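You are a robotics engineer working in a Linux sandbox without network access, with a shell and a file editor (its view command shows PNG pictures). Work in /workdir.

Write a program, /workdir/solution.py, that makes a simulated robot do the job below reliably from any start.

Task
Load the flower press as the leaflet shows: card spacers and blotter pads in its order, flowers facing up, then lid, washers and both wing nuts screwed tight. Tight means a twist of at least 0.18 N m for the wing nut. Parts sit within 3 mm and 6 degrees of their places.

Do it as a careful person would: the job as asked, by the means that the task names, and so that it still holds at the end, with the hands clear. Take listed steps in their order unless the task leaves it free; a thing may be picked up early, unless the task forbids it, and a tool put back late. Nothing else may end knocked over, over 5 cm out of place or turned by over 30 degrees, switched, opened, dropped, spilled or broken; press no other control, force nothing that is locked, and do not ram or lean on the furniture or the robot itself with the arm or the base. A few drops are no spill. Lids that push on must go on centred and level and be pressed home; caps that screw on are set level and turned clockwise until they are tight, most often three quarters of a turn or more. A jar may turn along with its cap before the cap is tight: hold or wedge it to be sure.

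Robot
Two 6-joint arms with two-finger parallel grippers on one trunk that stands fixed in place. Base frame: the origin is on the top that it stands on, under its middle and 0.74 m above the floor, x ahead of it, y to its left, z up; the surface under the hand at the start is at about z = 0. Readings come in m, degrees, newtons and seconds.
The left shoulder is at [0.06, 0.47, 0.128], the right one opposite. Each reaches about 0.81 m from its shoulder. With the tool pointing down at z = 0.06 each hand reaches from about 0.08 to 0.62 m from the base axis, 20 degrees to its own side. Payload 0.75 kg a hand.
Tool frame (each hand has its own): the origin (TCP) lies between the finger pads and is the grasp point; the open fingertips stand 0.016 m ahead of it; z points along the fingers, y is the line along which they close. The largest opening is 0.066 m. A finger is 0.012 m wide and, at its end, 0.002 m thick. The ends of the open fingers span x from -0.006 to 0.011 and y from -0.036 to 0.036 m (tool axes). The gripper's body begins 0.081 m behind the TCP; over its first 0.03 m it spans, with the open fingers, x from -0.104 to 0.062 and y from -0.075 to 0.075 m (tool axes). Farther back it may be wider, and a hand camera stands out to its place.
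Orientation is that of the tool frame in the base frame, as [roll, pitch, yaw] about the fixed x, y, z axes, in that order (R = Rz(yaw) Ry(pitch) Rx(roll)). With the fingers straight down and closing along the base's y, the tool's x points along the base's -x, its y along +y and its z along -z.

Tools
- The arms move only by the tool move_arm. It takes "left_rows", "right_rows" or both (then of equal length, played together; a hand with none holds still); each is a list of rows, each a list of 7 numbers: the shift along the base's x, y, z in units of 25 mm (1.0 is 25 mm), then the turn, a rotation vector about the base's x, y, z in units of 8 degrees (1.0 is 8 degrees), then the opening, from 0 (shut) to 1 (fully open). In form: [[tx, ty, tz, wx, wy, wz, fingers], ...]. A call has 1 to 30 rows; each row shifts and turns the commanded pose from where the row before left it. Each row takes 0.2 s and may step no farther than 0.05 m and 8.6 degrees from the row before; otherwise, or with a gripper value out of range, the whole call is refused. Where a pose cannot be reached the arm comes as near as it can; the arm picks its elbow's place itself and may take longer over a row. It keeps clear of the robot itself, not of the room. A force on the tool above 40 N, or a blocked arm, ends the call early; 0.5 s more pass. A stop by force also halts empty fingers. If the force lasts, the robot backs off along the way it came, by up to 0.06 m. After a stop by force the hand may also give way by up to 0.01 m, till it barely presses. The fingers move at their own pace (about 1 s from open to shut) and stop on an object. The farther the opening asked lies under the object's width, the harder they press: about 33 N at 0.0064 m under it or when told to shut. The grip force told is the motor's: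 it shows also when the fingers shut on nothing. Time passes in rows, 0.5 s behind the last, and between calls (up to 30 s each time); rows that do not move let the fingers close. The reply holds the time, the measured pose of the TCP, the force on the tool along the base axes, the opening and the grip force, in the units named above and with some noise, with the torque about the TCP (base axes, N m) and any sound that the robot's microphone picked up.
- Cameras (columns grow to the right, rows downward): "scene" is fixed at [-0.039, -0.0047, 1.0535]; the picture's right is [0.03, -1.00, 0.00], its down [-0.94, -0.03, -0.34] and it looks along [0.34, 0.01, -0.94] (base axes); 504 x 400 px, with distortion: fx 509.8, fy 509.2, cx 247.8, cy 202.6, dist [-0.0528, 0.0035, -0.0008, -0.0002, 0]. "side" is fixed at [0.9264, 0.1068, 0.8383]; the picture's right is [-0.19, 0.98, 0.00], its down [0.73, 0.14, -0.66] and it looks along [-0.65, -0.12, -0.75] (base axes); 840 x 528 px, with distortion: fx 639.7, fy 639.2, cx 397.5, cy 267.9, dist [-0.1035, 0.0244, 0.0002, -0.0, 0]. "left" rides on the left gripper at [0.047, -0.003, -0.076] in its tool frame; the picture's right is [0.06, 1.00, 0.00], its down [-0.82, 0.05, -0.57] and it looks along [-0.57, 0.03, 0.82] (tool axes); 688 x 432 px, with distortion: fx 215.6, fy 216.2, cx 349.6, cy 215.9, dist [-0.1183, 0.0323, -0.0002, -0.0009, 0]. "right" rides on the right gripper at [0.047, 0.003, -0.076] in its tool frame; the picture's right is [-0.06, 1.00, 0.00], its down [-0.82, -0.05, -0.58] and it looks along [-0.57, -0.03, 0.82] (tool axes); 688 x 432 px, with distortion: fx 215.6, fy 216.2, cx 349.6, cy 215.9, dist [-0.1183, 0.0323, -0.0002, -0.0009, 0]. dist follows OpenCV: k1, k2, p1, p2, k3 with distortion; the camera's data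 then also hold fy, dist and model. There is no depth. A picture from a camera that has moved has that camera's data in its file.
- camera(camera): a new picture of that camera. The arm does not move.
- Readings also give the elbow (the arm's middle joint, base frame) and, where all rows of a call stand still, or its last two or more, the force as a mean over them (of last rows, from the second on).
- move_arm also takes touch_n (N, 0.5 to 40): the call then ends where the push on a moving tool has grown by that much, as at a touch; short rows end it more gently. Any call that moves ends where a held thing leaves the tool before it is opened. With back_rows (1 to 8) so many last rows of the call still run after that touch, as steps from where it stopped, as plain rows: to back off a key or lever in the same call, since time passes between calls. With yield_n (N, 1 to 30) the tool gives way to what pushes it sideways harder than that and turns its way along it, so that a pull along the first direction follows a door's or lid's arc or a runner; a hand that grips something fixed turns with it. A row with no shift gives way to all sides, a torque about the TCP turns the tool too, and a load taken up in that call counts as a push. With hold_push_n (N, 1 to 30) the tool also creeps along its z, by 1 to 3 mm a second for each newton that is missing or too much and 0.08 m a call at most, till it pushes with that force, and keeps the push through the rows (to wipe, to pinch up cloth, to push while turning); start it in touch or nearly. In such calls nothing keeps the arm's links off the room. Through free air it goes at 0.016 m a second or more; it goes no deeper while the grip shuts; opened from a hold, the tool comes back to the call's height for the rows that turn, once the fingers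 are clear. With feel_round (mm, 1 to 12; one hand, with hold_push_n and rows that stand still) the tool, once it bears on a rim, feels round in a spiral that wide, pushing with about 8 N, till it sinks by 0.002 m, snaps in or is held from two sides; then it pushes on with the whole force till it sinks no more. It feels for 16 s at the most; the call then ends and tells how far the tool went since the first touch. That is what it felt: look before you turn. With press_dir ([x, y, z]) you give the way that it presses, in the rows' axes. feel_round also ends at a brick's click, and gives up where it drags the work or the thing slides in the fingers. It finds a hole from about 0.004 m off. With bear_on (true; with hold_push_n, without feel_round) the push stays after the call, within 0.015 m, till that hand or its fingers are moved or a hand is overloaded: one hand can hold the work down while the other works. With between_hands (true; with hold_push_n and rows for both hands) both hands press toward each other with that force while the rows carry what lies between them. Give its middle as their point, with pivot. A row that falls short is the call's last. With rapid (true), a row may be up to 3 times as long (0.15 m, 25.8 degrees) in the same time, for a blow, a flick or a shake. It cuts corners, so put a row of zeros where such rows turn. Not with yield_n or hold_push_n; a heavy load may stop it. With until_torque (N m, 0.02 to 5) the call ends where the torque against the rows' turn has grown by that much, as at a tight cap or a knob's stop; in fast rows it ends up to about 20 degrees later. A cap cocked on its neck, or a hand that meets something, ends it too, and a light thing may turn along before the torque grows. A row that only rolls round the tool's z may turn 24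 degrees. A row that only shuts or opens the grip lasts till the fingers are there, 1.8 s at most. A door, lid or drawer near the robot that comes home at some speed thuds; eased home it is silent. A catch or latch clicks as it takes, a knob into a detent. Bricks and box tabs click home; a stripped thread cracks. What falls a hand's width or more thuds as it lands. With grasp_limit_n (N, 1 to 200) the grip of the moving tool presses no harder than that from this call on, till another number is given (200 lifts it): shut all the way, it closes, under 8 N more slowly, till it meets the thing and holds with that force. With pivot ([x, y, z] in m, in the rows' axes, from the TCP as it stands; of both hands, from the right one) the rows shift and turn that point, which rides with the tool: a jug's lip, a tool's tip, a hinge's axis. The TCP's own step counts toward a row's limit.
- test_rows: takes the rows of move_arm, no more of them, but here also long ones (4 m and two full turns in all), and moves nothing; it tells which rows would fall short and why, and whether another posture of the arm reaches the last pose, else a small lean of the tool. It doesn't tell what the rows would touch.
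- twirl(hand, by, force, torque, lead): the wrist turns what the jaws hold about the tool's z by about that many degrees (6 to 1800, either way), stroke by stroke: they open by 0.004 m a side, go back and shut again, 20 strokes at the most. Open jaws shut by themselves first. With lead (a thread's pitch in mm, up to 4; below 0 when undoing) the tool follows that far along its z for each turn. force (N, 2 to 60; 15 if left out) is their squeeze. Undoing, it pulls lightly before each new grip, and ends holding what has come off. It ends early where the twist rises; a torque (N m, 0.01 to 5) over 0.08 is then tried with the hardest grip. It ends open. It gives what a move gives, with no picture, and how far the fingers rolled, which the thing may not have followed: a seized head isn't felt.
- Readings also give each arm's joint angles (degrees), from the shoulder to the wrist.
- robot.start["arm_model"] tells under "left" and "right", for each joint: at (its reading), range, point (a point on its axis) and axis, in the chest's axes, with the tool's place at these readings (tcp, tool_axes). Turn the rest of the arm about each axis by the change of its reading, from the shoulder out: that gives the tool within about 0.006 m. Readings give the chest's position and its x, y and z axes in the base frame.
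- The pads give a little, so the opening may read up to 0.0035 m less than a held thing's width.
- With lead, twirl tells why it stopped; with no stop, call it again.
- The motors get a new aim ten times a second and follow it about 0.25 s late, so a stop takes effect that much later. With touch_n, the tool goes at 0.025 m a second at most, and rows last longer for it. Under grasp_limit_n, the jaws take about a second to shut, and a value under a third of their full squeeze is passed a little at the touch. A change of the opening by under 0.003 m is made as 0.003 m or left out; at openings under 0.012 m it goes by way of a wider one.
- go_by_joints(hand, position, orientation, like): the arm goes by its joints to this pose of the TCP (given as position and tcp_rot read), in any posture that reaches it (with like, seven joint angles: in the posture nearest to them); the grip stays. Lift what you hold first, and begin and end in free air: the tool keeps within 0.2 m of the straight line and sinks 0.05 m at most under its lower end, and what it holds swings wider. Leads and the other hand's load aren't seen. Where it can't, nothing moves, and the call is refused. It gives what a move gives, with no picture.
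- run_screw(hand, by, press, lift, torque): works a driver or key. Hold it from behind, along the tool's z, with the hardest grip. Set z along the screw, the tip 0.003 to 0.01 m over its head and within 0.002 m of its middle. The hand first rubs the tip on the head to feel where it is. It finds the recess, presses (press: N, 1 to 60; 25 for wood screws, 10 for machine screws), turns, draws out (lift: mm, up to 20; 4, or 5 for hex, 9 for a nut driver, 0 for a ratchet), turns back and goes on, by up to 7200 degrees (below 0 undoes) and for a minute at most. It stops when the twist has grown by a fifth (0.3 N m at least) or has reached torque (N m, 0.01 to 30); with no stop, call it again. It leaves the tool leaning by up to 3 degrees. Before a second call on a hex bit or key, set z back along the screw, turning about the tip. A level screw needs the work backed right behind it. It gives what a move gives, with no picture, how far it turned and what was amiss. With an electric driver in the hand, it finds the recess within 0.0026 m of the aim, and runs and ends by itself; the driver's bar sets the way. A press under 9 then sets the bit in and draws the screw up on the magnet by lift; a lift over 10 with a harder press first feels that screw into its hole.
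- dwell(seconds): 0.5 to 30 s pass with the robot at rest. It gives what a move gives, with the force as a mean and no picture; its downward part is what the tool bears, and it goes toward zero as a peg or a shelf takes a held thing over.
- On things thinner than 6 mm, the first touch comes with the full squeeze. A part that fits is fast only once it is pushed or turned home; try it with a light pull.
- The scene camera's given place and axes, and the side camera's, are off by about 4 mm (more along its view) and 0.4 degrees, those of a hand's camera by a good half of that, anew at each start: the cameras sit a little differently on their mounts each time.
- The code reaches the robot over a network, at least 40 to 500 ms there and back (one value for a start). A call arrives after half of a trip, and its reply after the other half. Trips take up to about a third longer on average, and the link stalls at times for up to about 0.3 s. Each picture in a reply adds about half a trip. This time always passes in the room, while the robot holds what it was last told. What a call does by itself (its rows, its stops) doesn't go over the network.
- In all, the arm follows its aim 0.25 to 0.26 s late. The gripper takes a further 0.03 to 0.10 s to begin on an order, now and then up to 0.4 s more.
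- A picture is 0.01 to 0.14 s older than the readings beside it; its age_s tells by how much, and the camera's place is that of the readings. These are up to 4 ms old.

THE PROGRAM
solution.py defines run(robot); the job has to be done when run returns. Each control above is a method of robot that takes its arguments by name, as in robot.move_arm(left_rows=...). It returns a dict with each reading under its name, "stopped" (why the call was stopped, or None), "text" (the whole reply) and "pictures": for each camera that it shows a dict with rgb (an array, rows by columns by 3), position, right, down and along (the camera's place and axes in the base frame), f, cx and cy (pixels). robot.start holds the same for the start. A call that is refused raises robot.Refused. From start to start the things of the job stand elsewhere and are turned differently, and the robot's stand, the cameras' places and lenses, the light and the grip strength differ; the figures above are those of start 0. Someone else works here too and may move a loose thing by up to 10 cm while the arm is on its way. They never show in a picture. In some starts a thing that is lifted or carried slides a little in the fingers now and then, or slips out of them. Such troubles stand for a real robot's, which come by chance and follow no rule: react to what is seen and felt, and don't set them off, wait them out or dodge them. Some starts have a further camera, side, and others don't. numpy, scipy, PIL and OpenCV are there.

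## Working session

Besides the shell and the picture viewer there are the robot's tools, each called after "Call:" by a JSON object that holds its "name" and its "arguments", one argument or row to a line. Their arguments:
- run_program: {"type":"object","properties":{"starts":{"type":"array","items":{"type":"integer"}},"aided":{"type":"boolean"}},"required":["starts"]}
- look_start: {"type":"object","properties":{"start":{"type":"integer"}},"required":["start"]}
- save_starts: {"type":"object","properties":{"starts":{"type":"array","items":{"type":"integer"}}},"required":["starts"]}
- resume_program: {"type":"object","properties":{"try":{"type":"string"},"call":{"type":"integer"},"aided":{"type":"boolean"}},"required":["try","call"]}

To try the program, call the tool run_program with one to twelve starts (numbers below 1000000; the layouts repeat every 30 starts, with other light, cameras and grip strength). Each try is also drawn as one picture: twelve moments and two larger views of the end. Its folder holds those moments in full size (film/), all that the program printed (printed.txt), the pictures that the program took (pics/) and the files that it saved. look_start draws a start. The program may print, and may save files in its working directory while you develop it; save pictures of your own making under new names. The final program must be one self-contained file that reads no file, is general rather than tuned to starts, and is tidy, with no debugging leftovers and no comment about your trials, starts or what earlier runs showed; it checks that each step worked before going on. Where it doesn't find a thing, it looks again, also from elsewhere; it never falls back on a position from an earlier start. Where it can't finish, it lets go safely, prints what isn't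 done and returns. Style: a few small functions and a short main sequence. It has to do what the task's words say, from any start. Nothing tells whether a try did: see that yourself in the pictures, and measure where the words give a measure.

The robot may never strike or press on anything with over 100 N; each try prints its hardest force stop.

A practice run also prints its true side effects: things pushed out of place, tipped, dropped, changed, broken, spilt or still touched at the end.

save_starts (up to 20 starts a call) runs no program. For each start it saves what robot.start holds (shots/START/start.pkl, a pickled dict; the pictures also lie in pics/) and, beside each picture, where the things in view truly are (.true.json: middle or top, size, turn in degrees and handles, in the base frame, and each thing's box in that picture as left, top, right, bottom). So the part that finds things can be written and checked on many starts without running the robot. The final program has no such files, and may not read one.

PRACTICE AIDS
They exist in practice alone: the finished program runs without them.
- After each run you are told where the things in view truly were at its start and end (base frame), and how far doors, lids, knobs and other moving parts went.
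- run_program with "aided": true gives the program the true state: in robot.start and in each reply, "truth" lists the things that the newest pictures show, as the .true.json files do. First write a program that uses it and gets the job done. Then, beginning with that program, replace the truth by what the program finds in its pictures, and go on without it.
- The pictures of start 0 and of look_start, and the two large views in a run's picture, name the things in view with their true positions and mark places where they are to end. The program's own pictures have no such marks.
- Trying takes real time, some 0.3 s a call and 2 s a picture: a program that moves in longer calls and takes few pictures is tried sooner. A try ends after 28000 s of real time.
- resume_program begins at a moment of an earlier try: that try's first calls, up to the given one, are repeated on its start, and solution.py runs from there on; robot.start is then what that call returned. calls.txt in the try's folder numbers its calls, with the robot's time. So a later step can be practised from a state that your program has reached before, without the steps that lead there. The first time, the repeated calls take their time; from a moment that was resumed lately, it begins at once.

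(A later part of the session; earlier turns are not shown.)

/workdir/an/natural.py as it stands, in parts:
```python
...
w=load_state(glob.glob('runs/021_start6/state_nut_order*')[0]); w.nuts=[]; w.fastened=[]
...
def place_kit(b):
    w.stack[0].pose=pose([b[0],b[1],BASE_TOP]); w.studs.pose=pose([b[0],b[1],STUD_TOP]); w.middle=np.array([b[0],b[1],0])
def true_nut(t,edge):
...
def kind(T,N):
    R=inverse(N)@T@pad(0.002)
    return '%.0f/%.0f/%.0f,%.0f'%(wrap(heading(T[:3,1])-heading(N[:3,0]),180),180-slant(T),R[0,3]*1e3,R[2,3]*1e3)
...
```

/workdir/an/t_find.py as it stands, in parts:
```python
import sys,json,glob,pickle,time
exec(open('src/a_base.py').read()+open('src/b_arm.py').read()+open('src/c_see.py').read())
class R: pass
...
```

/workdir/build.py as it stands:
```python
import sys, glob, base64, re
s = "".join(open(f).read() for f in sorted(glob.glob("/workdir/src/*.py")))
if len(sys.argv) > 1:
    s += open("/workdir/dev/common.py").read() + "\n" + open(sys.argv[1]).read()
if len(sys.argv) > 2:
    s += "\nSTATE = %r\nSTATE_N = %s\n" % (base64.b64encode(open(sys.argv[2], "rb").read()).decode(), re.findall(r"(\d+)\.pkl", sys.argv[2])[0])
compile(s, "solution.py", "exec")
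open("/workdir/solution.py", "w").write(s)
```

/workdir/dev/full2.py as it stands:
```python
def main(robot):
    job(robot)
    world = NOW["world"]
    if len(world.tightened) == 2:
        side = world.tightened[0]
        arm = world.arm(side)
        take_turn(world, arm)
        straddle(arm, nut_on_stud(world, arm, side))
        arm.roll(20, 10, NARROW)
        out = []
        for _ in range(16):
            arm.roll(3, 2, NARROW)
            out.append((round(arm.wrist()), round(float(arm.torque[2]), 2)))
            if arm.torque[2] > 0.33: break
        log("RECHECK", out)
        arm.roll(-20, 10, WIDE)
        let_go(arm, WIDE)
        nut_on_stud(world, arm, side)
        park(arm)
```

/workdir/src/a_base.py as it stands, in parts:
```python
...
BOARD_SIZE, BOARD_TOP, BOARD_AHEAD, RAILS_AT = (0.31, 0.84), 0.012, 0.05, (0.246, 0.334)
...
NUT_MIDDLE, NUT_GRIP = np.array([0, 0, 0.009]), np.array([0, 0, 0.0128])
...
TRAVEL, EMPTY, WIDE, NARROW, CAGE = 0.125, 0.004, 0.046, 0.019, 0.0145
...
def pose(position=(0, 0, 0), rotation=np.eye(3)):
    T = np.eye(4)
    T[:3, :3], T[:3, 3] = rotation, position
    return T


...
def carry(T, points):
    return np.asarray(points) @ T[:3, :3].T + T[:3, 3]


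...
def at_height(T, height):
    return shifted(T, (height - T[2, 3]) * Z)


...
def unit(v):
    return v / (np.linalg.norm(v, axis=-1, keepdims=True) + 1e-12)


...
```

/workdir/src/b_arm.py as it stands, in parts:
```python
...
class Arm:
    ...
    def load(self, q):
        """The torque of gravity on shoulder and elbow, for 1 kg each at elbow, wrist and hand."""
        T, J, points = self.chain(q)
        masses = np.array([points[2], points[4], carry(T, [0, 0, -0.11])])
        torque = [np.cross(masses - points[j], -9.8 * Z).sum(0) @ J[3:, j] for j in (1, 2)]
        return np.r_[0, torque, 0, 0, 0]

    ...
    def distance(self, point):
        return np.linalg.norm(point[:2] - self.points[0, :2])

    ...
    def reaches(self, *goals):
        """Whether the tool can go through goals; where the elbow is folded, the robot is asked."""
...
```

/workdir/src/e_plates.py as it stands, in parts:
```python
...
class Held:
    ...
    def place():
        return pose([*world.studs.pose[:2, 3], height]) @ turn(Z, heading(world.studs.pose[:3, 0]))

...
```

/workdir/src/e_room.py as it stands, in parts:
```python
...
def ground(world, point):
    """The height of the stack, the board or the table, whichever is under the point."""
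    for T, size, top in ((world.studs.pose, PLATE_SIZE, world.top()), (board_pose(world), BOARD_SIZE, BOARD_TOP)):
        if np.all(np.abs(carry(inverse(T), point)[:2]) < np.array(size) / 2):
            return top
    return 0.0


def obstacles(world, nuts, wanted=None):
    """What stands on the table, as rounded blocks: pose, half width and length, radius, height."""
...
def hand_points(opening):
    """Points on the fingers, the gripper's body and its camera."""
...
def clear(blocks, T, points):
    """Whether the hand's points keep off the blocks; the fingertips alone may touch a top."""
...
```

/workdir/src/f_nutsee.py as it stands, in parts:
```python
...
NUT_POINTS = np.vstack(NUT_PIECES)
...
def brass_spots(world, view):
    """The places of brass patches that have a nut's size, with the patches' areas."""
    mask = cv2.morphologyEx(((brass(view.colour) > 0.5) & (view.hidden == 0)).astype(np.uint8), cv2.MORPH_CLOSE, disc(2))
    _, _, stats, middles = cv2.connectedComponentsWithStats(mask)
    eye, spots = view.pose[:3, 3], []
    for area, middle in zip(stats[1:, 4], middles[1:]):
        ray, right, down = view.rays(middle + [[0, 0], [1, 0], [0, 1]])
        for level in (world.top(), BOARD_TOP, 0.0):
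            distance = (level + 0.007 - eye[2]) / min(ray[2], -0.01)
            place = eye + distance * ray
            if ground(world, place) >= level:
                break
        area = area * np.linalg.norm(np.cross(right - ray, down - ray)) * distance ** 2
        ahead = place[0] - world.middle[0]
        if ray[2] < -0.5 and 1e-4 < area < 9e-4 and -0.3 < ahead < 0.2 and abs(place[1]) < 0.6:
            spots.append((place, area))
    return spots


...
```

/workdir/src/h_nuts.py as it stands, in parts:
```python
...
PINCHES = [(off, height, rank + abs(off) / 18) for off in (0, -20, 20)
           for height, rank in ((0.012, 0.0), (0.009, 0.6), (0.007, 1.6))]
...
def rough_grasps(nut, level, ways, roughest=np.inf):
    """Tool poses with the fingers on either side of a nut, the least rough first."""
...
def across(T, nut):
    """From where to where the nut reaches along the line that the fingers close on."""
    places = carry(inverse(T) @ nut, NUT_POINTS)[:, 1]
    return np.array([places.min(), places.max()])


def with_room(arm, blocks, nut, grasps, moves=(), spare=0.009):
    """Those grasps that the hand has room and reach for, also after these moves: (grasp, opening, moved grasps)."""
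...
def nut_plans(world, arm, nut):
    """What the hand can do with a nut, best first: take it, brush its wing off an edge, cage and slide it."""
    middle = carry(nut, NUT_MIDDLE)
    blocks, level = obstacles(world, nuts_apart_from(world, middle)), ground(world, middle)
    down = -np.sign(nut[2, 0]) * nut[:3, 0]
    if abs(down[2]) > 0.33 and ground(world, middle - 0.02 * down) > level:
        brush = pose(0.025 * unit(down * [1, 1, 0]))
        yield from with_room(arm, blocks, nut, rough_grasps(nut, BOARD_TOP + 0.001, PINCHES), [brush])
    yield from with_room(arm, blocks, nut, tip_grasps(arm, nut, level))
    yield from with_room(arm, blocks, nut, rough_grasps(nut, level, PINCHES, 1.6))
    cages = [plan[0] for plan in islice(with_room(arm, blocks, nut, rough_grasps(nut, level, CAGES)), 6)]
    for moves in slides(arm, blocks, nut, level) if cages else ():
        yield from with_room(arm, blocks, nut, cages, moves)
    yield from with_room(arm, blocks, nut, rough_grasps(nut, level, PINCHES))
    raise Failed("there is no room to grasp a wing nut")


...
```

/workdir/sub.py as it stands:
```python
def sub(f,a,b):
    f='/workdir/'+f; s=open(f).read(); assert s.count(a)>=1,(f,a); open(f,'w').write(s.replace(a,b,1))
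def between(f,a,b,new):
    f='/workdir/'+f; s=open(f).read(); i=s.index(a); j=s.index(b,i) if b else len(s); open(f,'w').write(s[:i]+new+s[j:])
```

```bash
cd /workdir; cat src/d_world.py src/e_plates.py
```

```text
# ---------------------------------------------------------------- the world

def apart(part, other):
    return np.linalg.norm(part.pose[:2, 3] - other.pose[:2, 3])


def sight_patch(view, guesses):
    """The first of the guesses that the edges bear out."""
    spread = np.r_[0.006, 0.006, 0.012, 0.07, 0.1, 0.06]
    for kind, T in guesses:
        if T[0, 0] < 0:
            T = T @ turn(Z, 180)
        seen = Sighting(view, Part(kind, T, stored_height(kind)), inverse(view.pose) @ T, spread, (8, 5, 3, 2, 2))
        if seen.matched > 0.82:
            seen.part.pose = view.pose @ seen.relative
            if kind not in ("lid", "base") or wooden_kind(view, seen.part.pose) == kind:
                return seen


class World:
    """The parts' places and the arms' calibration, adjusted together to all sightings."""

    JITTER = np.r_[[2e-4] * 3, [6e-4] * 3]
    PLAY = np.array([7e-4, 7e-4, 0.008])

    def __init__(self, robot):
        self.robot = robot
        self.arms = [Arm(robot, "left"), Arm(robot, "right")]
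        self.marks = []     # each part in each place where it has been seen
        self.present = []   # those that are still there and not covered
        self.stack = []     # what has been put on the studs
        self.nuts = []      # the places of loose wing nuts
        self.fastened = []  # the sides whose stud bears a nut
        self.tightened = []  # those whose nut is tight
        self.studs, self.shots, self.busy = None, [], self.arms[0]
        self.middle = np.array([0.31, 0.0, 0.0])
        self.adjust(1)
        for arm in self.arms:
            arm.grey = View(robot.start["pictures"][arm.name], arm).board

    def arm(self, side):
        return self.arms[side < 0]

    def stud(self, side):
        return carry(self.studs.pose, [0, side * HOLE_AT, 0])

    def of_kind(self, kind):
        return [part for part in self.present if part.kind == kind]

    def loose(self, kind):
        return [part for part in self.of_kind(kind) if part not in self.stack]

    def top(self):
        """The height of the uppermost plate on the studs."""
        return max(part.height for part in self.stack if part.kind != "washer")

    def add(self, part):
        self.marks.append(part)
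        self.present.append(part)
        self.covariance = block_diag(self.covariance, np.diag(np.r_[[0.0015] * 3, [0.01] * 3] ** 2))
        return part

    def forget(self, part):
        self.present = [other for other in self.present if other is not part]

    def renew_studs(self, covered):
        """The base has play in its holders, so the studs are measured anew after each touch."""
        anchor = self.studs or self.stack[0]
        self.forget(self.studs)
        self.studs = self.add(Part("studs", at_height(anchor.pose, STUD_TOP), STUD_TOP, anchor))
        self.studs.thickness = STUD_TOP - covered
        self.studs.bare = [side for side in (-1, 1) if side not in self.fastened]
        for i, part in enumerate(self.stack):
            if part in self.present and part.kind != "base":
                self.forget(part)
                anchor = None if part.kind == "washer" else self.studs
                self.stack[i] = self.add(Part(part.kind, part.pose, part.height, anchor))

    def columns(self, thing):
        """Where an arm's or a part's values lie among all unknowns."""
        size = len(Arm.SIGMA)
        if thing in self.arms:
            return size * self.arms.index(thing) + np.arange(size)
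        return 2 * size + 6 * self.marks.index(thing) + np.arange(6)

    def slopes(self, arm, camera, moves, part):
        """How the part's pose in the camera changes with the unknowns, and with a jitter of the camera."""
        A = np.zeros((6, 2 * len(Arm.SIGMA) + 6 * len(self.marks)))
        back = -adjoint(inverse(part.pose))
        A[:, self.columns(arm)], A[:, self.columns(part)] = back @ moves, np.eye(6)
        return A, back @ adjoint(camera)

    def priors(self):
        """Normal equations for what is known beforehand: small errors, level parts, their heights."""
        sigma = np.r_[np.tile(Arm.SIGMA, 2), np.tile([0.05] * 3 + [0.3] * 3, len(self.marks))]
        H, g = np.diag(sigma ** -2.0), np.zeros(len(sigma))
        for arm in self.arms:
            g[self.columns(arm)] = arm.calibration / Arm.SIGMA ** 2
        for part in self.marks:
            if part.height is not None:
                up, at = part.pose[2, :3], self.columns(part)
                A = np.zeros((3, 6))
                A[0, :3], A[1:, 3:] = up, np.cross(np.eye(3), up)[:2]
                scale = np.array([3e-4, 4e-3, 4e-3])
                errors = np.r_[min(part.pose[2, 3] - np.atleast_1d(part.height), key=abs), up[:2]] / scale
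                A, weight = A / scale[:, None], 1 / (1 + errors @ errors / 30)
                H[np.ix_(at, at)] += weight * A.T @ A
                g[at] += weight * A.T @ errors
            if part.anchor:
                at = np.r_[self.columns(part), self.columns(part.anchor)]
                A = np.hstack([np.eye(6), -np.eye(6)])[[0, 1, 5]] / self.PLAY[:, None]
                H[np.ix_(at, at)] += A.T @ A
                g[at] += A.T @ (untwist(inverse(part.anchor.pose) @ part.pose)[[0, 1, 5]] / self.PLAY)
        return H, g

    def adjust(self, rounds=2):
        """Least squares over all pictures so far."""
        for _ in range(rounds):
            H, g = self.priors()
            for arm, q, sightings in self.shots:
                camera, moves = arm.camera(q), arm.camera_slopes(q)
                own, cross, pull = np.diag(self.JITTER ** -2.0), np.zeros((6, len(g))), np.zeros(6)
                for seen in sightings:
                    A, B = self.slopes(arm, camera, moves, seen.part)
                    error = untwist(inverse(camera @ seen.relative) @ seen.part.pose)
                    W = seen.information / (1 + seen.misfit / 30)
                    at = np.flatnonzero(A.any(0))
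                    H[np.ix_(at, at)] += A[:, at].T @ W @ A[:, at]
                    g += A.T @ (W @ error)
                    own, cross, pull = own + B.T @ W @ B, cross + B.T @ W @ A, pull + B.T @ W @ error
                    seen.last = A, B, error
                H -= cross.T @ np.linalg.solve(own, cross)
                g -= cross.T @ np.linalg.solve(own, pull)
                for seen in sightings:
                    seen.last += (own, cross, pull)
            self.covariance = np.linalg.inv(H)
            step = -self.covariance @ g
            for arm in self.arms:
                arm.calibration = arm.calibration + step[self.columns(arm)]
            for part in self.marks:
                part.pose = part.pose @ twist(step[self.columns(part)])
            for seen in (seen for shot in self.shots for seen in shot[2]):
                A, B, error, own, cross, pull = seen.last
                error = error + A @ step - B @ np.linalg.solve(own, pull + cross @ step)
                seen.misfit, seen.last = error @ seen.information @ error, None

    def doubt(self, view, part):
        """The covariance of the part's pose in this view."""
        A, B = self.slopes(view.arm, view.pose, view.arm.camera_slopes(view.q), part)
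        return A @ self.covariance @ A.T + (B * self.JITTER ** 2) @ B.T

    def surprise(self, view, seen, part):
        """How ill a sighting fits the part's known place, as a chi-square."""
        error, H = untwist(inverse(view.pose @ seen.relative) @ part.pose), seen.information
        return error @ np.linalg.solve(np.eye(6) + H @ self.doubt(view, part), H @ error)

    def take_in(self, view, sightings):
        """Add sightings to the newest shot and adjust everything."""
        for seen in sightings:
            seen.misfit = 0.0
            view.seen[seen.part] = seen
        if sightings:
            self.shots[-1][2].extend(sightings)
            self.adjust()
            view.pose = view.arm.camera(view.q)

    def track(self, view):
        """Sight the known parts where they are expected."""
        sightings = []
        for part in self.present:
            if part not in view.seen:
                doubt = np.sqrt(np.diag(self.doubt(view, part)))
                spread = doubt + np.r_[[0.001] * 3, [0.005] * 3]
                reaches = (8, 5, 3, 2) if doubt[:2].max() > 0.001 else (4, 2, 2)
                guess = inverse(view.pose) @ part.pose
                if part.kind == "studs":
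                    seen = StudSighting(view, part, guess, spread, (8,))
                else:
                    seen = Sighting(view, part, guess, spread, reaches)
                if seen.matched > 0.7 and self.surprise(view, seen, part) < 60:
                    sightings.append(seen)
        self.take_in(view, sightings)

    def discover(self, view):
        """Sight the parts wherever they lie; one of a kind goes first, for it cannot be mistaken."""
        candidates = [sight_patch(view, guesses) for guesses in find_parts(view)]
        for seen in sorted(filter(None, candidates), key=lambda s: STOCK[s.part.kind]):
            new = seen.part
            new.pose = view.pose @ seen.relative
            twins = [part for part in [*view.seen, *self.stack] if part.kind == new.kind and apart(part, new) < 0.015]
            if self.stack:
                new.height = np.array([0, BOARD_TOP, RACK_TOP, RACK_TOP + 0.004, self.top()]) + new.thickness
                twins = [part for part in twins if part in view.seen or new.pose[2, 3] < part.pose[2, 3] + 0.005]
            if twins or (new.kind == "base" and self.stack):
                continue
            near = 0.12 if STOCK[new.kind] == 1 else 0.025
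            known = [part for part in self.loose(new.kind) if part not in view.seen and apart(part, new) < near]
            fitting = min(known, key=lambda part: self.surprise(view, seen, part), default=None)
            if fitting and self.surprise(view, seen, fitting) < 150:
                seen.part = fitting
            else:
                self.make_room(view, new)
                self.add(new)
            self.take_in(view, [seen])

    def make_room(self, view, new):
        """Forget the part that the new one must be, if it was moved."""
        known = [part for part in self.loose(new.kind) if part not in view.seen]
        nearest = min(known, key=lambda part: apart(part, new), default=None)
        if nearest and (STOCK[new.kind] == 1 or apart(nearest, new) < 0.03):
            self.forget(nearest)

    def look(self, arm, search=False):
        """Take a picture with this arm's camera and learn from it."""
        arm.rest()
        view = View(self.robot.camera(camera=arm.name)["pictures"][arm.name], arm)
        self.shots.append((arm, arm.q, []))
        if arm.held:
            view.in_hand = arm.held.measure(view)
        if search:
            self.discover(view)
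        self.track(view)
        return view

# ---------------------------------------------------------------- getting about and finding things

def travel(arm, goal, **options):
    """Go to goal by way of a height that clears the studs."""
    T, way = arm.tool(), []
    if np.linalg.norm(T[:2, 3] - goal[:2, 3]) > 0.02 or np.linalg.norm(gap(goal, T)[3:]) > 0.3:
        way = [at_height(P, TRAVEL) for P in (T, goal) if P[2, 3] < TRAVEL - 0.005]
    arm.go(*way, goal, **options)


def park(arm):
    """Lift the hand and take it over its own side of the board."""
    travel(arm, downward([0.27, 0.36 * arm.side, 0.20], 45 * arm.side, 10), speed=0.22)


def take_turn(world, arm):
    """Get the other hand out of the way."""
    world.busy, other = arm, world.arm(-arm.side)
    if other.tool()[1, 3] * other.side < 0.28:
        park(other)


def visit(world, arm, lookout):
    """Take the hand to a lookout; whether it is within reach."""
    x, y, z, yaw, tilt = lookout
    T = downward(world.middle + [x, y * arm.side, z], yaw * arm.side, tilt)
    if not arm.reaches(T):
        return False
    take_turn(world, arm)
    travel(arm, T, speed=0.22, opening=FULL_OPENING)
    return True


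def survey(world, arm, lookout):
    if visit(world, arm, lookout):
        world.look(arm, search=True)
        for base in world.of_kind("base"):
            world.middle = base.pose[:3, 3] * [1, 1, 0]


def find(world, kind):
    """The loose parts of this kind; both hands look for those that are missing."""
    arms = world.busy, world.arm(-world.busy.side)
    wanted = STOCK[kind] - sum(part.kind == kind for part in world.stack)
    for lookouts, enough in ((LOOKOUTS, wanted), (MORE_LOOKOUTS, 1)):
        for arm, lookout in product(arms, lookouts):
            if len(world.loose(kind)) < enough:
                survey(world, arm, lookout)
    if not world.loose(kind):
        raise Failed(f"no {NAMES[kind]} is to be seen")
    return world.loose(kind)


def confirm(world, arm, part):
    """Look whether the part is where it is taken to be."""
    view = world.look(arm)
    if part not in view.seen:
        world.discover(view)
    if part not in view.seen:
        world.forget(part)
        raise Failed(f"the {NAMES[part.kind]} is not where it should be")


def find_press(world):
    """Look over the whole board from several places, which also calibrates the arms."""
    for arm in world.arms:
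        arm.resync()
    for arm, lookout in product(world.arms, LOOKOUTS):
        survey(world, arm, lookout)
    world.stack = find(world, "base")[:1]
    world.renew_studs(BASE_TOP)


# ---------------------------------------------------------------- taking plates and washers

class Held:
    """A part between the fingers, with its pose in the camera's frame."""

    def __init__(self, arm, part):
        self.arm, self.part, self.origin = arm, Part(part.kind, None), arm.tool()
        self.relative, self.bottom = inverse(arm.camera()) @ part.pose, -part.thickness

    def frame(self):
        return self.arm.mount() @ self.relative

    def pose(self):
        return self.arm.camera() @ self.relative

    def measure(self, view):
        """Find the part anew, also if it has slid or swung; whether it was found."""
        spread = np.r_[[0.003] * 3, [0.08, 0.03, 0.03]]
        best = None
        for slide, swing in product((0, -0.007, 0.007), (0, -0.15, 0.15)):
            seen = Sighting(view, self.part, self.relative @ twist([0, slide, 0, swing, 0, 0]), spread, (10, 6, 3, 2, 2))
            if seen.matched > 0.65 and (best is None or seen.matched > best.matched):
                best = seen
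                if best.matched > 0.9:
                    break
        if best:
            log("held", self.part.kind, "%.2f" % best.matched, untwist(inverse(self.relative) @ best.relative) * 1e3)
            self.relative = best.relative
        corners = np.r_[self.part.points, self.part.points - self.part.thickness * Z]
        view.hide(carry(view.pose @ self.relative, corners))
        return best is not None


def check_hold(world, arm):
    """Measure the thing in the fingers; it has to be there."""
    if arm.width < EMPTY or not world.look(arm).in_hand:
        raise Failed(f"the {arm.name} hand has lost its hold")


def flat_grasps(arm, part):
    """Tool poses on a plate or a washer, best first."""
    middle = carry(part.pose, [0, 0, 0.002 - part.thickness])
    if part.kind == "washer":
        depths, places, tilts = (0.005, 0.003, 0.0005), (0,), (15, 25, 35, 5)
        yaws = arm.side * np.array([90, 110, 45, 0, -45, -90])
    else:
        depths, places, tilts = (0.007, 0.003, 0.0005), (0.008, -0.01, 0.025, -0.025), (20, 26, 32, 12)
        yaws = wrap(heading(part.pose[:3, 0]), 180) + arm.side * np.array([90, -90])
    for depth, along, yaw, tilt in product(depths, places, yaws, tilts):
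        T = downward(middle, yaw, tilt)
        yield shifted(T, along * unit(T[:3, 0] * [1, 1, 0])) @ inverse(pad(depth))


def flat_grasp(world, arms, part, target):
    """An arm, its grasp and its opening, such that it can take the part and bring it to target."""
    blocks = obstacles(world, world.nuts, part)
    for arm, spare in product(arms, (0.018, 0.008)):
        points = hand_points(part.width + spare)
        for T in flat_grasps(arm, part):
            end = target @ inverse(part.pose) @ T
            if part.kind == "washer":
                end = facing(end, 90 * arm.side)
            if clear(blocks, T, points) and arm.reaches(T, at_height(T, TRAVEL + 0.005), at_height(end, TRAVEL)):
                log("grasp", part.kind, arm.name, "yaw", heading(T[:3, 1]) - 90, "lean", 180 - slant(T), T[:3, 3] * 1e3, spare)
                return arm, inverse(part.pose) @ T, part.width + spare
    world.forget(part)
    raise Failed(f"there is no room to grasp the {NAMES[part.kind]}")


def pick(world, arms, part, target):
    """Take a plate or a washer where it lies; the arm that holds it."""
    arm, grasp, opening = flat_grasp(world, arms, part, target)
    take_turn(world, arm)
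    travel(arm, shifted(part.pose @ grasp, 0.05 * Z), opening=opening)
    confirm(world, arm, part)
    arm.go(shifted(part.pose @ grasp, 0.014 * Z), speed=0.08)
    confirm(world, arm, part)
    arm.settle(part.pose @ grasp, within=(0.0015, 0.001, 1.0))
    arm.grip(0.0)
    log("gripped", part.kind, arm.width, arm.squeeze, gap(part.pose @ grasp, arm.tool()) * 1e3)
    world.forget(part)
    if abs(arm.width - part.width) > 0.006:
        raise Failed(f"the fingers have missed the {NAMES[part.kind]}")
    arm.held = (HeldWasher if part.kind == "washer" else Held)(arm, part)
    arm.go(shifted(arm.tool(), 0.02 * Z), speed=0.06, learn=0)
    return arm


def let_go(arm, opening, height=TRAVEL):
    arm.held = None
    arm.grip(opening)
    arm.go(shifted(arm.tool(), 0.012 * Z), at_height(arm.tool(), height), speed=0.1, learn=0)


# ---------------------------------------------------------------- stacking plates

def thread(world, arm, place):
    """Lower the held plate over the studs to place(), the pose that its top face is to have."""
    held = arm.held

    def over_studs(rise):
        return at_height(place(), STUD_TOP + rise + held.part.thickness)

    for _ in range(4):
        travel(arm, shifted(over_studs(0.02), [-0.055, 0.02 * arm.side, 0]) @ inverse(held.frame()))
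        check_hold(world, arm)
        arm.go(over_studs(0.015) @ inverse(held.frame()), speed=0.08)
        check_hold(world, arm)
        arm.go(over_studs(0.009) @ inverse(held.frame()), speed=0.05)
        arm.settle(over_studs(0.003), held.frame(), within=(0.0007, 0.0018, 0.5), tries=8)
        log("aligned", gap(over_studs(0.003), held.pose()) * 1e3)
        arm.go(over_studs(-0.007) @ inverse(held.frame()), speed=0.025, learn=0)
        check_hold(world, arm)
        log("entered", gap(over_studs(-0.007), held.pose()) * 1e3)
        if carry(held.pose(), held.part.points)[:, 2].max() - held.part.thickness < STUD_TOP - 0.003:
            arm.go(shifted(place(), 0.007 * Z) @ inverse(held.frame()), speed=0.05, learn=0)
            return
        world.renew_studs(world.top())
    raise Failed(f"the {NAMES[held.part.kind]} does not go over the studs")


def sits_at(part, T):
    return np.linalg.norm(part.pose[:3, 3] - T[:3, 3]) < 0.003 and slant(part.pose) < 4


def stack_plate(world, kind):
    """Put a plate of this kind on the studs: one that lies on others, else one on the busy hand's side."""
    height = world.top() + thickness(kind)

    def place():
        return pose([*world.studs.pose[:2, 3], height]) @ turn(Z, heading(world.studs.pose[:3, 0]))

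    part = max(find(world, kind), key=lambda p: (p.pose[2, 3] > stored_height(kind) + 0.002, p.pose[1, 3] * world.busy.side))
    if not sits_at(part, place()):
        arm = pick(world, sorted(world.arms, key=lambda arm: arm.distance(part.pose[:3, 3])), part, place())
        thread(world, arm, place)
        let_go(arm, FULL_OPENING)
        world.forget(world.stack[-1])
        world.renew_studs(height)
        part = world.add(Part(kind, place(), height, world.studs))
        confirm(world, arm, part)
    log("placed", kind, gap(part.pose, place()) * 1e3)
    part.height = height
    world.stack.append(part)
```

```bash
cd /workdir; cat src/g_washers.py; python3 an/natural.py 25 7 5 15 21
```

```text
# ---------------------------------------------------------------- washers

class HeldWasher(Held):
    """A washer between the fingers, which shade it so that only its outline tells."""

    def measure(self, view):
        part, eye = self.part, inverse(self.relative)[:3, 3]
        walled = ((eye - part.points) * part.normals).sum(1) > 0
        outline = part.points - np.outer(walled, part.thickness * Z)
        steps = np.arange(-0.005, 0.005, 0.0002)
        shifts = np.array([[x, y, 0] for x in steps for y in steps])
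        inner, outer = (view.lens(carry(self.relative, shifts[:, None] + outline + offset * part.normals))
                        for offset in (-0.0005, 0.0005))
        change = (view.sample(view.colour, inner) - view.sample(view.colour, outer)) * [1, 1, 0.4]
        contrast = np.sqrt(np.linalg.norm(change, axis=2).clip(0, 0.4)).mean(1)
        log("held washer", contrast.max(), np.median(contrast), shifts[contrast.argmax()] * 1e3)
        self.relative = self.relative @ pose(shifts[contrast.argmax()])
        view.hide(carry(view.pose @ self.relative, outline))
        return True


def set_on_stud(world, arm, side, attitude, depth):
    """Bring the held washer or nut down on a stud till it has sunk by depth; attitude() turns the tool."""
    held = arm.held

    def goal(rise):
        T = pose(rotation=attitude()[:3, :3])
        return shifted(T, world.stud(side) + rise * Z - carry(T @ held.frame(), held.bottom * Z))

    def error():
        return world.stud(side) - carry(held.pose(), held.bottom * Z)

    travel(arm, shifted(goal(0.015), -0.025 * unit(attitude()[:3, 0] * [1, 1, 0])))
    check_hold(world, arm)
    arm.go(goal(0.012), speed=0.05)
    check_hold(world, arm)
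    hover, touch = goal(0.003), goal(-depth - 0.002)
    for _ in range(5):
        arm.peck(hover)
        log("hover", error() * 1e3)
        if np.linalg.norm(error()[:2]) < 0.0007 and abs(error()[2] + 0.003) < 0.002:
            break
    arm.go(touch, speed=0.012, learn=0)
    for attempt in range(12):
        log("peck", error() * 1e3, arm.force)
        if error()[2] > depth - 0.0015:
            return
        offset = 0.0008 * (attempt > 1) * np.array([np.cos(2.4 * attempt), np.sin(2.4 * attempt), 0])
        arm.peck(shifted(touch, offset), rise=depth + 0.007, touching=True)
    raise Failed("the stud is not to be hit")


def press_home(arm, place):
    """Push a washer that hangs on its stud down with a fingertip on either side."""
    T = downward(place + (FINGERTIP + 0.001) * Z, 90 * arm.side) @ pose(-PAD_MIDDLE * X)
    arm.go(shifted(T, 0.022 * Z), opening=0.013, speed=0.08)
    arm.settle(shifted(T, 0.022 * Z))
    arm.go(T, speed=0.02, learn=0)
    let_go(arm, 0.04)


def stack_washer(world, side):
    """Put a washer on the stud at this side."""
    height = world.top() + THICKNESS["washer"]

    def place():
        return at_height(pose(world.stud(side)), height)

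    def level():
        tip = twist(np.r_[0, 0, 0, np.cross(arm.held.pose()[:3, 2], Z)])
        return facing(tip @ arm.tool(), 90 * arm.side)

    part = min(find(world, "washer"), key=lambda part: np.linalg.norm(part.pose[:3, 3] - place()[:3, 3]))
    if not sits_at(part, place()):
        arm = pick(world, [world.arm(side), world.arm(-side)], part, place())
        set_on_stud(world, arm, side, level, 0.004)
        arm.go(shifted(arm.tool(), (height + 0.005 - arm.held.pose()[2, 3]) * Z), speed=0.02, learn=0)
        let_go(arm, 0.04)
        world.renew_studs(height)
        part = world.add(Part("washer", place(), height))
        if part not in world.look(arm).seen:
            press_home(arm, place()[:3, 3])
            confirm(world, arm, part)
    log("placed washer", gap(part.pose, place()) * 1e3)
    world.stack.append(part)
25 [44. 26.] 155.0 115 0.0 l: -90/8/-0,9o29>-14,14,-45 -90/8/-0,9o29>-14,14,-45 -90/15/-0,9o29>-14,14,-45 1.1s
25 [ -14. -104.] 140.0 84 -25.0 r: X X 0/15/-3,13o41>-19,16,0 5.0s
7 [-15. 248.] -5.0 85 -25.0 l: -90/0/3,8o28>-20,0,45 -90/0/3,8o28>-20,0,45 -90/0/3,8o28>-20,0,-45 1.0s
7 [ -20. -255.] -76.0 98 -15.0 r: -0/8/1,11o42 -0/8/1,11o42 -0/8/1,11o42 0.0s
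5 [34. 11.] 111.0 115 0.0 r: 0/0/-0,10o43 0/0/0,10o43 0/8/0,12o43 0.1s
5 [ -12. -158.] 14.0 82 26.0 r: 0/0/3,13o41>-24,-6,0 0/0/3,13o41>-24,-6,0 0/0/3,13o41>-24,-6,0 0.1s
15 [ -6. -81.] 33.0 74 36.0 r: -0/0/2,13o39>-21,-14,0 -0/0/2,13o39>-21,-14,0 -0/0/2,13o39>-21,-14,0 0.1s
15 [-53. 160.] 138.0 98 -15.0 l: 0/8/1,11o42 0/8/1,11o42 0/8/1,11o42 0.0s
21 [-7. 58.] 153.0 78 -29.0 l: 0/0/-2,13o40>-22,11,0 0/0/-2,13o40>-22,11,0 0/0/-2,13o40>-22,11,0 0.1s
21 [ 65. 170.] 76.0 115 0.0 l: -0/20/0,11o43 -0/20/0,11o43 -0/20/0,11o43 0.1s
```

```bash
cd /workdir; cat > an/dbg25.py <<'E'
import sys; n=int(sys.argv[1]); k=int(sys.argv[2]); sys.argv=sys.argv[:1]
exec(open('/workdir/an/natural.py').read())
things=json.load(open(f'/workdir/shots/{n}/pics/000_scene.true.json'))
things=things if isinstance(things,list) else things.get('things',things)
b=[t for t in things if t['name']=='press base'][0]['centre']; place_kit(b)
t=[t for t in things if t['name']=='wing nut'][k]; print(b,t)
N,roll=true_nut(t,b[0]-.105); print(N, roll)
middle=carry(N,NUT_MIDDLE); blocks,level=obstacles(w,[]),ground(w,middle)
down=-np.sign(N[2,0])*N[:3,0]; print('down',down,level,ground(w,middle-0.02*down))
P=carry(N,NUT_POINTS); print(((P-[b[0]-.105,middle[1],0])*1e3)[28:].round(1))
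for arm in w.arms:
    print(arm.name, arm.distance(middle))
    brush = pose(0.025 * unit(down * [1, 1, 0]))
    for T in islice(rough_grasps(N,BOARD_TOP+.001,PINCHES),12):
        o=np.ptp(across(T,N))+.009
        pts=hand_points(round(o,3))
        print(kind(T,N), [i for i,bl in enumerate(blocks) if not clear([bl],T,pts)], [i for i,bl in enumerate(blocks) if not clear([bl],brush@T,pts)], arm.reaches(T), arm.reaches(at_height(T,TRAVEL)), arm.reaches(brush@T))
E
python3 an/dbg25.py 25 1; python3 an/dbg25.py 7 0
```

```text
[0.28, 0.045, 0.049] {'name': 'wing nut', 'centre': [0.161, -0.059, 0.008], 'size': [0.034, 0.015, 0.019], 'yaw': 140.0, 'tilt': 84, 'foot_top_z': [-0.007, 0.022], 'box': [286, 224, 297, 238]}
[[-0.7  -0.39  0.6   0.16]
 [ 0.58  0.18  0.79 -0.07]
 [-0.42  0.9   0.1   0.01]
 [ 0.    0.    0.    1.  ]] -25.0
down [-0.7   0.58 -0.42] 0.0 0.0
[[-22.   -3.    3.8]
 [-22.9  -2.5   5.9]
 [-24.9   2.8   1.4]
 [-25.8   3.3   3.5]
 [-24.3  10.6   0. ]
 [-25.2  11.1   2.2]
 [-21.4  14.6   0.5]
 [-22.4  15.    2.7]
 [-17.7  15.2   2. ]
 [-18.7  15.7   4.2]
 [-16.   13.5   3.1]
 [-16.9  13.9   5.3]
 [-15.7  10.1   3.9]
 [-16.7  10.5   6.1]
 [-17.5   1.3   4.9]
 [-18.4   1.7   7. ]
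 [-14.2  -9.5   8.5]
 [-15.2  -9.1  10.6]
 [ -8.2 -11.2  11.4]
 [ -9.1 -10.7  13.6]
 [ -1.1  -8.8  14.1]
 [ -2.   -8.4  16.2]
 [  1.9  -5.   14.6]
 [  1.   -4.6  16.8]
 [  1.7  -1.1  13.8]
 [  0.8  -0.7  15.9]
 [ -0.3   0.3  12.6]
 [ -1.2   0.8  14.8]
 [ -3.5  -0.2  11.3]
 [ -4.4   0.2  13.5]
 [-11.2  -3.9   8.7]
 [-12.2  -3.5  10.8]]
left 0.5386242963142306
0/0/-3,13 [] [] False False False
-0/0/-3,13 [] [] False False False
0/0/-3,10 [] [] False False False
-0/0/-3,10 [] [] False False False
0/8/-3,13 [] [] False False False
-0/8/-3,13 [] [] False False False
0/8/-3,13 [] [] False False False
-0/8/-3,13 [] [] False False False
-20/0/-2,13 [] [3] False False False
-20/0/-2,13 [] [] False False False
20/0/-3,13 [] [] False False False
20/0/-3,13 [] [] False False False
right 0.423165060679636
0/0/-3,13 [] [] False False False
-0/0/-3,13 [] [] True True False
0/0/-3,10 [] [] False False False
-0/0/-3,10 [] [] True True False
0/8/-3,13 [] [] False False False
-0/8/-3,13 [] [] False False False
0/8/-3,13 [] [] True True False
-0/8/-3,13 [] [] True True False
-20/0/-2,13 [] [3] False False False
-20/0/-2,13 [] [] True True False
20/0/-3,13 [] [] False False False
20/0/-3,13 [] [] True True False
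[0.33, 0.045, 0.049] {'name': 'wing nut', 'centre': [0.21, 0.293, 0.008], 'size': [0.034, 0.015, 0.019], 'yaw': -5.0, 'tilt': 85, 'foot_top_z': [-0.006, 0.022], 'box': [146, 184, 156, 194]}
[[ 0.9   0.43 -0.05  0.21]
 [-0.08  0.06 -1.    0.3 ]
 [-0.42  0.9   0.09  0.01]
 [ 0.    0.    0.    1.  ]] -25.0
down [ 0.9  -0.08 -0.42] 0.0 0.0
[[-10.1   7.    3.9]
 [ -9.1   7.2   6.1]
 [ -4.4   4.    1.4]
 [ -3.4   4.1   3.6]
 [ -0.5  -2.8   0. ]
 [  0.5  -2.6   2.2]
 [ -0.6  -7.7   0.4]
 [  0.4  -7.5   2.6]
 [ -3.3 -10.3   1.8]
 [ -2.3 -10.2   4. ]
 [ -5.7  -9.9   2.9]
 [ -4.7  -9.8   5.1]
 [ -7.9  -7.2   3.8]
 [ -6.8  -7.1   5.9]
 [-11.4   1.    4.9]
 [-10.4   1.1   7.1]
 [-20.2   7.9   8.6]
 [-19.2   8.1  10.8]
 [-26.1   5.9  11.5]
 [-25.1   6.   13.7]
 [-30.7  -0.1  14.1]
 [-29.6  -0.   16.2]
 [-31.   -5.   14.5]
 [-30.   -4.9  16.7]
 [-28.6  -8.1  13.6]
 [-27.6  -8.   15.8]
 [-26.1  -8.1  12.5]
 [-25.1  -8.   14.6]
 [-23.8  -5.8  11.2]
 [-22.7  -5.7  13.4]
 [-19.5   1.7   8.7]
 [-18.5   1.8  10.9]]
left 0.2320171730282049
0/0/-3,13 [10] [10] True True True
0/0/-3,13 [10] [10] True True True
0/0/-3,10 [10] [10] True True True
0/0/-3,10 [10] [10] True True True
0/8/-3,13 [10] [10] True True True
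0/8/-3,13 [10] [10] True True True
0/8/-3,13 [10] [10] True True True
0/8/-3,13 [10] [10] True True True
-20/0/-3,13 [10] [10] True True True
-20/0/-3,13 [10] [10] True True True
20/0/-3,13 [10] [10] True True True
20/0/-3,13 [10] [10] True True True
right 0.777536448393257
0/0/-3,13 [10] [10] False False False
0/0/-3,13 [10] [10] False False False
0/0/-3,10 [10] [10] False False False
0/0/-3,10 [10] [10] False False False
0/8/-3,13 [10] [10] False False False
0/8/-3,13 [10] [10] False False False
0/8/-3,13 [10] [10] False False False
0/8/-3,13 [10] [10] False False False
-20/0/-3,13 [10] [10] False False False
-20/0/-3,13 [10] [10] False False False
20/0/-3,13 [10] [10] False False False
20/0/-3,13 [10] [10] False False False
```

```bash
cd /workdir; python3 - <<'E'
from sub import *
sub('src/h_nuts.py','''        brush = pose(0.025 * unit(down * [1, 1, 0]))
        yield from with_room(arm, blocks, nut, rough_grasps(nut, BOARD_TOP + 0.001, PINCHES), [brush])
''','''        for distance in (0.025, 0.014):
            brush = pose(distance * unit(down * [1, 1, 0]))
            yield from with_room(arm, blocks, nut, rough_grasps(nut, BOARD_TOP + 0.001, PINCHES, 3), [brush])
''')
sub('src/f_nutsee.py','''        ahead = place[0] - world.middle[0]
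        if ray[2] < -0.5 and 1e-4 < area < 9e-4 and -0.3 < ahead < 0.2 and abs(place[1]) < 0.6:
            spots.append((place, area))''','''        in_reach = -0.3 < place[0] - world.middle[0] < 0.2 and abs(place[1]) < 0.6
        if in_reach and ray[2] < -0.5 and 1e-4 < area < 9e-4 and ground(world, place) < level + 0.02:
            spots.append((place, area))''')
sub('src/a_base.py','0.18, 6\n','0.18, 8\n')
E
python3 an/natural.py 25 7 5 15 21; python3 build.py dev/full2.py
```

```text
25 [44. 26.] 155.0 115 0.0 l: -90/8/-0,9o29>-14,14,-45 -90/8/-0,9o29>-14,14,-45 -90/15/-0,9o29>-14,14,-45 1.1s
25 [ -14. -104.] 140.0 84 -25.0 r: X X 0/15/-3,13o41>-19,16,0 5.0s
7 [-15. 248.] -5.0 85 -25.0 l: -90/0/3,8o28>-20,0,45 -90/0/3,8o28>-20,0,45 -90/0/3,8o28>-20,0,-45 1.1s
7 [ -20. -255.] -76.0 98 -15.0 r: -0/8/1,11o42 -0/8/1,11o42 -0/8/1,11o42 0.1s
5 [34. 11.] 111.0 115 0.0 r: 0/0/-0,10o43 0/0/0,10o43 0/8/0,12o43 0.1s
5 [ -12. -158.] 14.0 82 26.0 r: 0/0/3,13o41>-24,-6,0 0/0/3,13o41>-24,-6,0 0/0/3,13o41>-24,-6,0 0.1s
15 [ -6. -81.] 33.0 74 36.0 r: -0/0/2,13o39>-21,-14,0 -0/0/2,13o39>-21,-14,0 -0/0/2,13o39>-21,-14,0 0.1s
15 [-53. 160.] 138.0 98 -15.0 l: 0/8/1,11o42 0/8/1,11o42 0/8/1,11o42 0.1s
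21 [-7. 58.] 153.0 78 -29.0 l: 0/0/-2,13o40>-22,11,0 0/0/-2,13o40>-22,11,0 0/0/-2,13o40>-22,11,0 0.1s
21 [ 65. 170.] 76.0 115 0.0 l: -0/20/0,11o43 -0/20/0,11o43 -0/20/0,11o43 0.1s
```

```bash
cd /workdir; python3 - <<'E'
from sub import *
sub('src/h_nuts.py','''    if abs(down[2]) > 0.33 and ground(world, middle - 0.02 * down) > level:''','''    if abs(down[2]) > 0.33 and any(ground(world, point - 0.004 * down) > level for point in carry(nut, NUT_POINTS)):''')
E
python3 an/natural.py $(seq 0 29) | awk '{print substr($0,1,170)}'; python3 build.py dev/full2.py
```

```text
0 [-20. 141.] 159.0 98 -15.0 l: 90/0/1,9o28>-20,0,0 90/0/1,9o28>-20,0,0 90/0/1,9o28>-20,0,0 0.8s
0 [-13.   6.] -90.0 115 0.0 l: 0/0/0,13o43 0/0/0,13o43 0/0/-0,13o43 r: 0/0/0,13o43 -0/8/0,11o43 -0/8/0,11o43 0.5s
1 [-29. -74.] -163.0 98 -15.0 r: 0/8/1,11o42 -20/0/1,13o42 0/15/0,12o42 0.1s
1 [ 19. -20.] 98.0 115 0.0 r: 0/12/-0,11o43 0/12/-0,11o43 0/12/-0,11o43 0.1s
2 [ 60. -31.] 96.0 115 0.0 r: 0/15/0,12o43 0/15/0,10o43 0/15/0,10o43 0.4s
2 [ -19. -350.] -121.0 98 -15.0 r: 17/30/-1,12o43 17/30/-1,12o43 17/30/-1,12o43 6.9s
3 [ 28. 110.] -61.0 115 0.0 l: 0/20/0,11o43 0/20/0,11o43 0/20/0,11o43 0.1s
3 [-21. 110.] 87.0 98 -15.0 l: -0/4/1,11o42 -0/4/1,11o42 -0/4/1,11o42 0.1s
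4 [ 108. -162.] -170.0 115 0.0 r: 0/12/0,11o43 0/12/0,11o43 0/12/0,11o43 0.1s
4 [-24.  44.] 42.0 98 -15.0 l: 20/0/1,13o42 20/0/1,13o42 -90/0/1,9o28>-14,14,0 r: 20/0/1,13o42 20/0/1,13o42 -90/0/1,9o28>-14,14,0 0.8s
5 [34. 11.] 111.0 115 0.0 r: 0/0/-0,10o43 0/0/0,10o43 0/8/0,12o43 0.1s
5 [ -12. -158.] 14.0 82 26.0 r: 0/0/3,13o41>-24,-6,0 0/0/3,13o41>-24,-6,0 0/0/3,13o41>-24,-6,0 0.1s
6 [  35. -106.] 80.0 115 0.0 r: 0/0/0,13o43 0/0/-0,13o43 0/0/0,13o43 0.1s
6 [-10.  -6.] 90.0 115 0.0 r: 0/0/-0,10o43 0/8/-0,10o43 -0/15/0,10o43 0.2s
7 [-15. 248.] -5.0 85 -25.0 l: -90/0/3,8o28>-20,0,45 -90/0/3,8o28>-20,0,45 -90/0/3,8o28>-20,0,-45 0.6s
7 [ -20. -255.] -76.0 98 -15.0 r: -0/8/1,11o42 -0/8/1,11o42 -0/8/1,11o42 0.0s
8 [10. 65.] 112.0 115 0.0 l: -0/12/0,11o43 -0/12/0,11o43 -0/12/0,11o43 r: -0/12/0,11o43 -0/12/0,11o43 -0/12/0,11o43 0.1s
8 [ -23. -272.] -63.0 98 -15.0 r: 0/8/1,11o42 0/8/1,11o42 0/8/1,11o42 0.2s
9 [-17. -66.] 145.0 91 0.0 r: -75/0/0,10o32>-20,0,0 -75/8/0,10o32>-20,0,0 -75/8/0,10o32>-20,0,0 0.6s
9 [  36. -101.] 140.0 115 0.0 r: 0/8/0,11o43 0/8/0,11o43 0/0/0,13o43 0.1s
10 [  7. -77.] 51.0 115 0.0 r: -0/12/0,11o43 -0/12/0,11o43 -0/12/0,11o43 0.0s
10 [ -25. -345.] 130.0 98 -15.0 r: -20/22/1,12o42 -20/22/2,10o42 -20/22/2,10o42 2.7s
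11 [-41. -48.] 176.0 98 -15.0 r: 0/8/1,11o42 0/8/1,11o42 0/8/1,11o42 0.0s
11 [-49.  72.] 157.0 98 -15.0 l: 0/8/1,11o42 0/8/1,11o42 0/8/1,11o42 0.0s
12 [-16. 137.] 78.0 98 -15.0 l: -0/0/1,11o42 0/0/1,10o42 0/0/1,8o42 0.1s
12 [-21.   8.] -78.0 98 -15.0 r: 0/8/1,11o42 0/8/1,11o42 0/8/1,11o42 0.0s
13 [ -15. -167.] -90.0 115 0.0 r: -0/20/0,11o43 -0/20/0,11o43 -0/20/0,11o43 0.0s
13 [23.  0.] -167.0 115 0.0 r: 0/20/0,11o43 0/20/0,11o43 0/20/0,11o43 0.0s
14 [ 42. -78.] -66.0 115 0.0 l: 0/0/-0,13o43 0/0/-0,13o43 0/0/-0,13o43 r: 0/12/-0,11o43 0/12/-0,11o43 0/12/-0,11o43 0.2s
14 [103. 119.] 77.0 115 0.0 l: 90/8/-0,9o29>0,20,-45 90/8/0,9o29>0,20,-45 90/8/0,9o29>14,14,45 0.7s
15 [ -6. -81.] 33.0 74 36.0 r: -0/0/2,13o39>-21,-14,0 -0/0/2,13o39>-21,-14,0 -0/0/2,13o39>-21,-14,0 0.1s
15 [-53. 160.] 138.0 98 -15.0 l: 0/8/1,11o42 0/8/1,11o42 0/8/1,11o42 0.1s
16 [ 46. 129.] 119.0 115 0.0 l: 0/20/0,11o43 0/20/0,11o43 0/20/0,11o43 0.1s
16 [-23.  55.] 2.0 98 -15.0 l: 90/8/1,9o28>-14,14,45 90/8/1,9o28>-14,14,45 90/8/1,9o28>-14,14,45 1.5s
17 [-28. 106.] -172.0 98 -15.0 l: -2/22/-1,12o40 75/8/1,10o32>0,50,90 75/8/1,10o32>0,50,90 r: -17/30/-0,9o39 X 76/15/-0,10o31>0,-50,-90 15.6s
17 [ -42. -173.] -138.0 98 -15.0 r: -0/0/1,11o42 -0/0/1,11o42 -0/0/1,11o42 0.1s
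18 [-35.  39.] 52.0 98 -15.0 l: 0/8/1,11o42 0/8/1,11o42 0/8/1,11o42 r: 0/8/1,11o42 0/8/1,11o42 0/8/1,11o42 0.1s
18 [ -36. -139.] -96.0 98 -15.0 r: -0/8/1,11o42 -0/8/1,11o42 -0/8/1,11o42 0.1s
19 [-39.  76.] 1.0 98 -15.0 l: -0/4/1,11o42 -0/8/1,11o42 -0/8/1,11o42 r: -0/8/1,11o42 -0/8/1,11o42 -0/8/1,11o42 0.1s
19 [ -50. -222.] -128.0 98 -15.0 r: -0/8/1,11o42 -0/8/1,11o42 -0/8/1,11o42 0.0s
20 [-18. 253.] 144.0 115 0.0 l: -75/8/0,10o33>-14,14,-45 89/15/0,7o29>-14,14,-45 -76/15/0,9o32>-14,14,-45 1.4s
20 [  26. -174.] -104.0 115 0.0 r: 0/20/0,11o43 0/20/0,11o43 0/20/0,11o43 0.0s
21 [-7. 58.] 153.0 78 -29.0 l: 0/0/-2,13o40>-22,11,0 0/0/-2,13o40>-22,11,0 0/0/-2,13o40>-22,11,0 0.1s
21 [ 65. 170.] 76.0 115 0.0 l: -0/20/0,11o43 -0/20/0,11o43 -0/20/0,11o43 0.0s
22 [-27. 116.] 178.0 98 -15.0 l: 90/0/1,9o28>-14,14,0 90/0/1,9o28>-14,14,0 90/0/1,9o28>-14,14,0 0.4s
22 [ -18. -189.] -177.0 98 -15.0 r: -90/0/1,9o28>-20,0,0 -90/0/1,9o28>-20,0,0 -90/0/1,9o28>-20,0,0 0.4s
23 [-39. 235.] 38.0 98 -15.0 l: 0/8/1,11o42 0/8/1,11o42 0/4/1,11o42 0.0s
23 [-38.  63.] 102.0 98 -15.0 l: 0/8/1,11o42 0/8/1,11o42 0/8/1,11o42 r: 0/8/1,11o42 0/8/1,11o42 0/8/1,11o42 0.1s
24 [  47. -120.] -121.0 115 0.0 r: 0/20/0,11o43 0/20/0,11o43 0/20/0,11o43 0.0s
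24 [ -55. -303.] 136.0 98 -15.0 r: -73/22/-0,10o33>0,50,0 73/22/-1,10o32>0,50,0 73/22/-1,10o32>0,35,0 15.2s
25 [44. 26.] 155.0 115 0.0 l: -90/8/-0,9o29>-14,14,-45 -90/8/-0,9o29>-14,14,-45 -90/15/-0,9o29>-14,14,-45 0.8s
25 [ -14. -104.] 140.0 84 -25.0 r: X X 0/15/-3,13o41>-19,16,0 3.0s
26 [ 14. 154.] 159.0 115 0.0 l: 0/20/-0,11o43 0/20/-0,11o43 0/20/-0,11o43 0.0s
26 [ -18. -253.] 1.0 115 0.0 r: 90/0/0,9o29>-14,14,45 90/0/0,9o29>-14,14,90 -90/0/-0,9o29>-14,14,90 1.0s
27 [-25. 298.] 130.0 98 -15.0 l: -90/8/1,9o28>-14,-14,-45 -90/8/1,9o28>-14,-14,-45 -90/8/1,9o28>-14,-14,-45 2.1s
27 [ -23. -255.] 108.0 98 -15.0 r: -0/8/1,11o42 -0/8/1,11o42 -0/8/1,11o42 0.0s
28 [-64. 119.] -120.0 98 -15.0 l: 0/4/1,11o42 0/4/1,11o42 0/4/1,11o42 0.1s
28 [-52.  60.] -110.0 98 -15.0 l: -0/8/1,11o42 -0/4/1,11o42 -0/4/1,11o42 r: -0/4/1,11o42 -0/4/1,11o42 -0/4/1,11o42 0.1s
29 [  36. -130.] 179.0 115 0.0 r: 0/12/0,11o43 0/12/0,11o43 0/12/0,11o43 0.0s
29 [ 26. -18.] -134.0 115 0.0 r: 0/20/-0,11o43 0/20/-0,11o43 0/20/-0,11o43 0.0s
```

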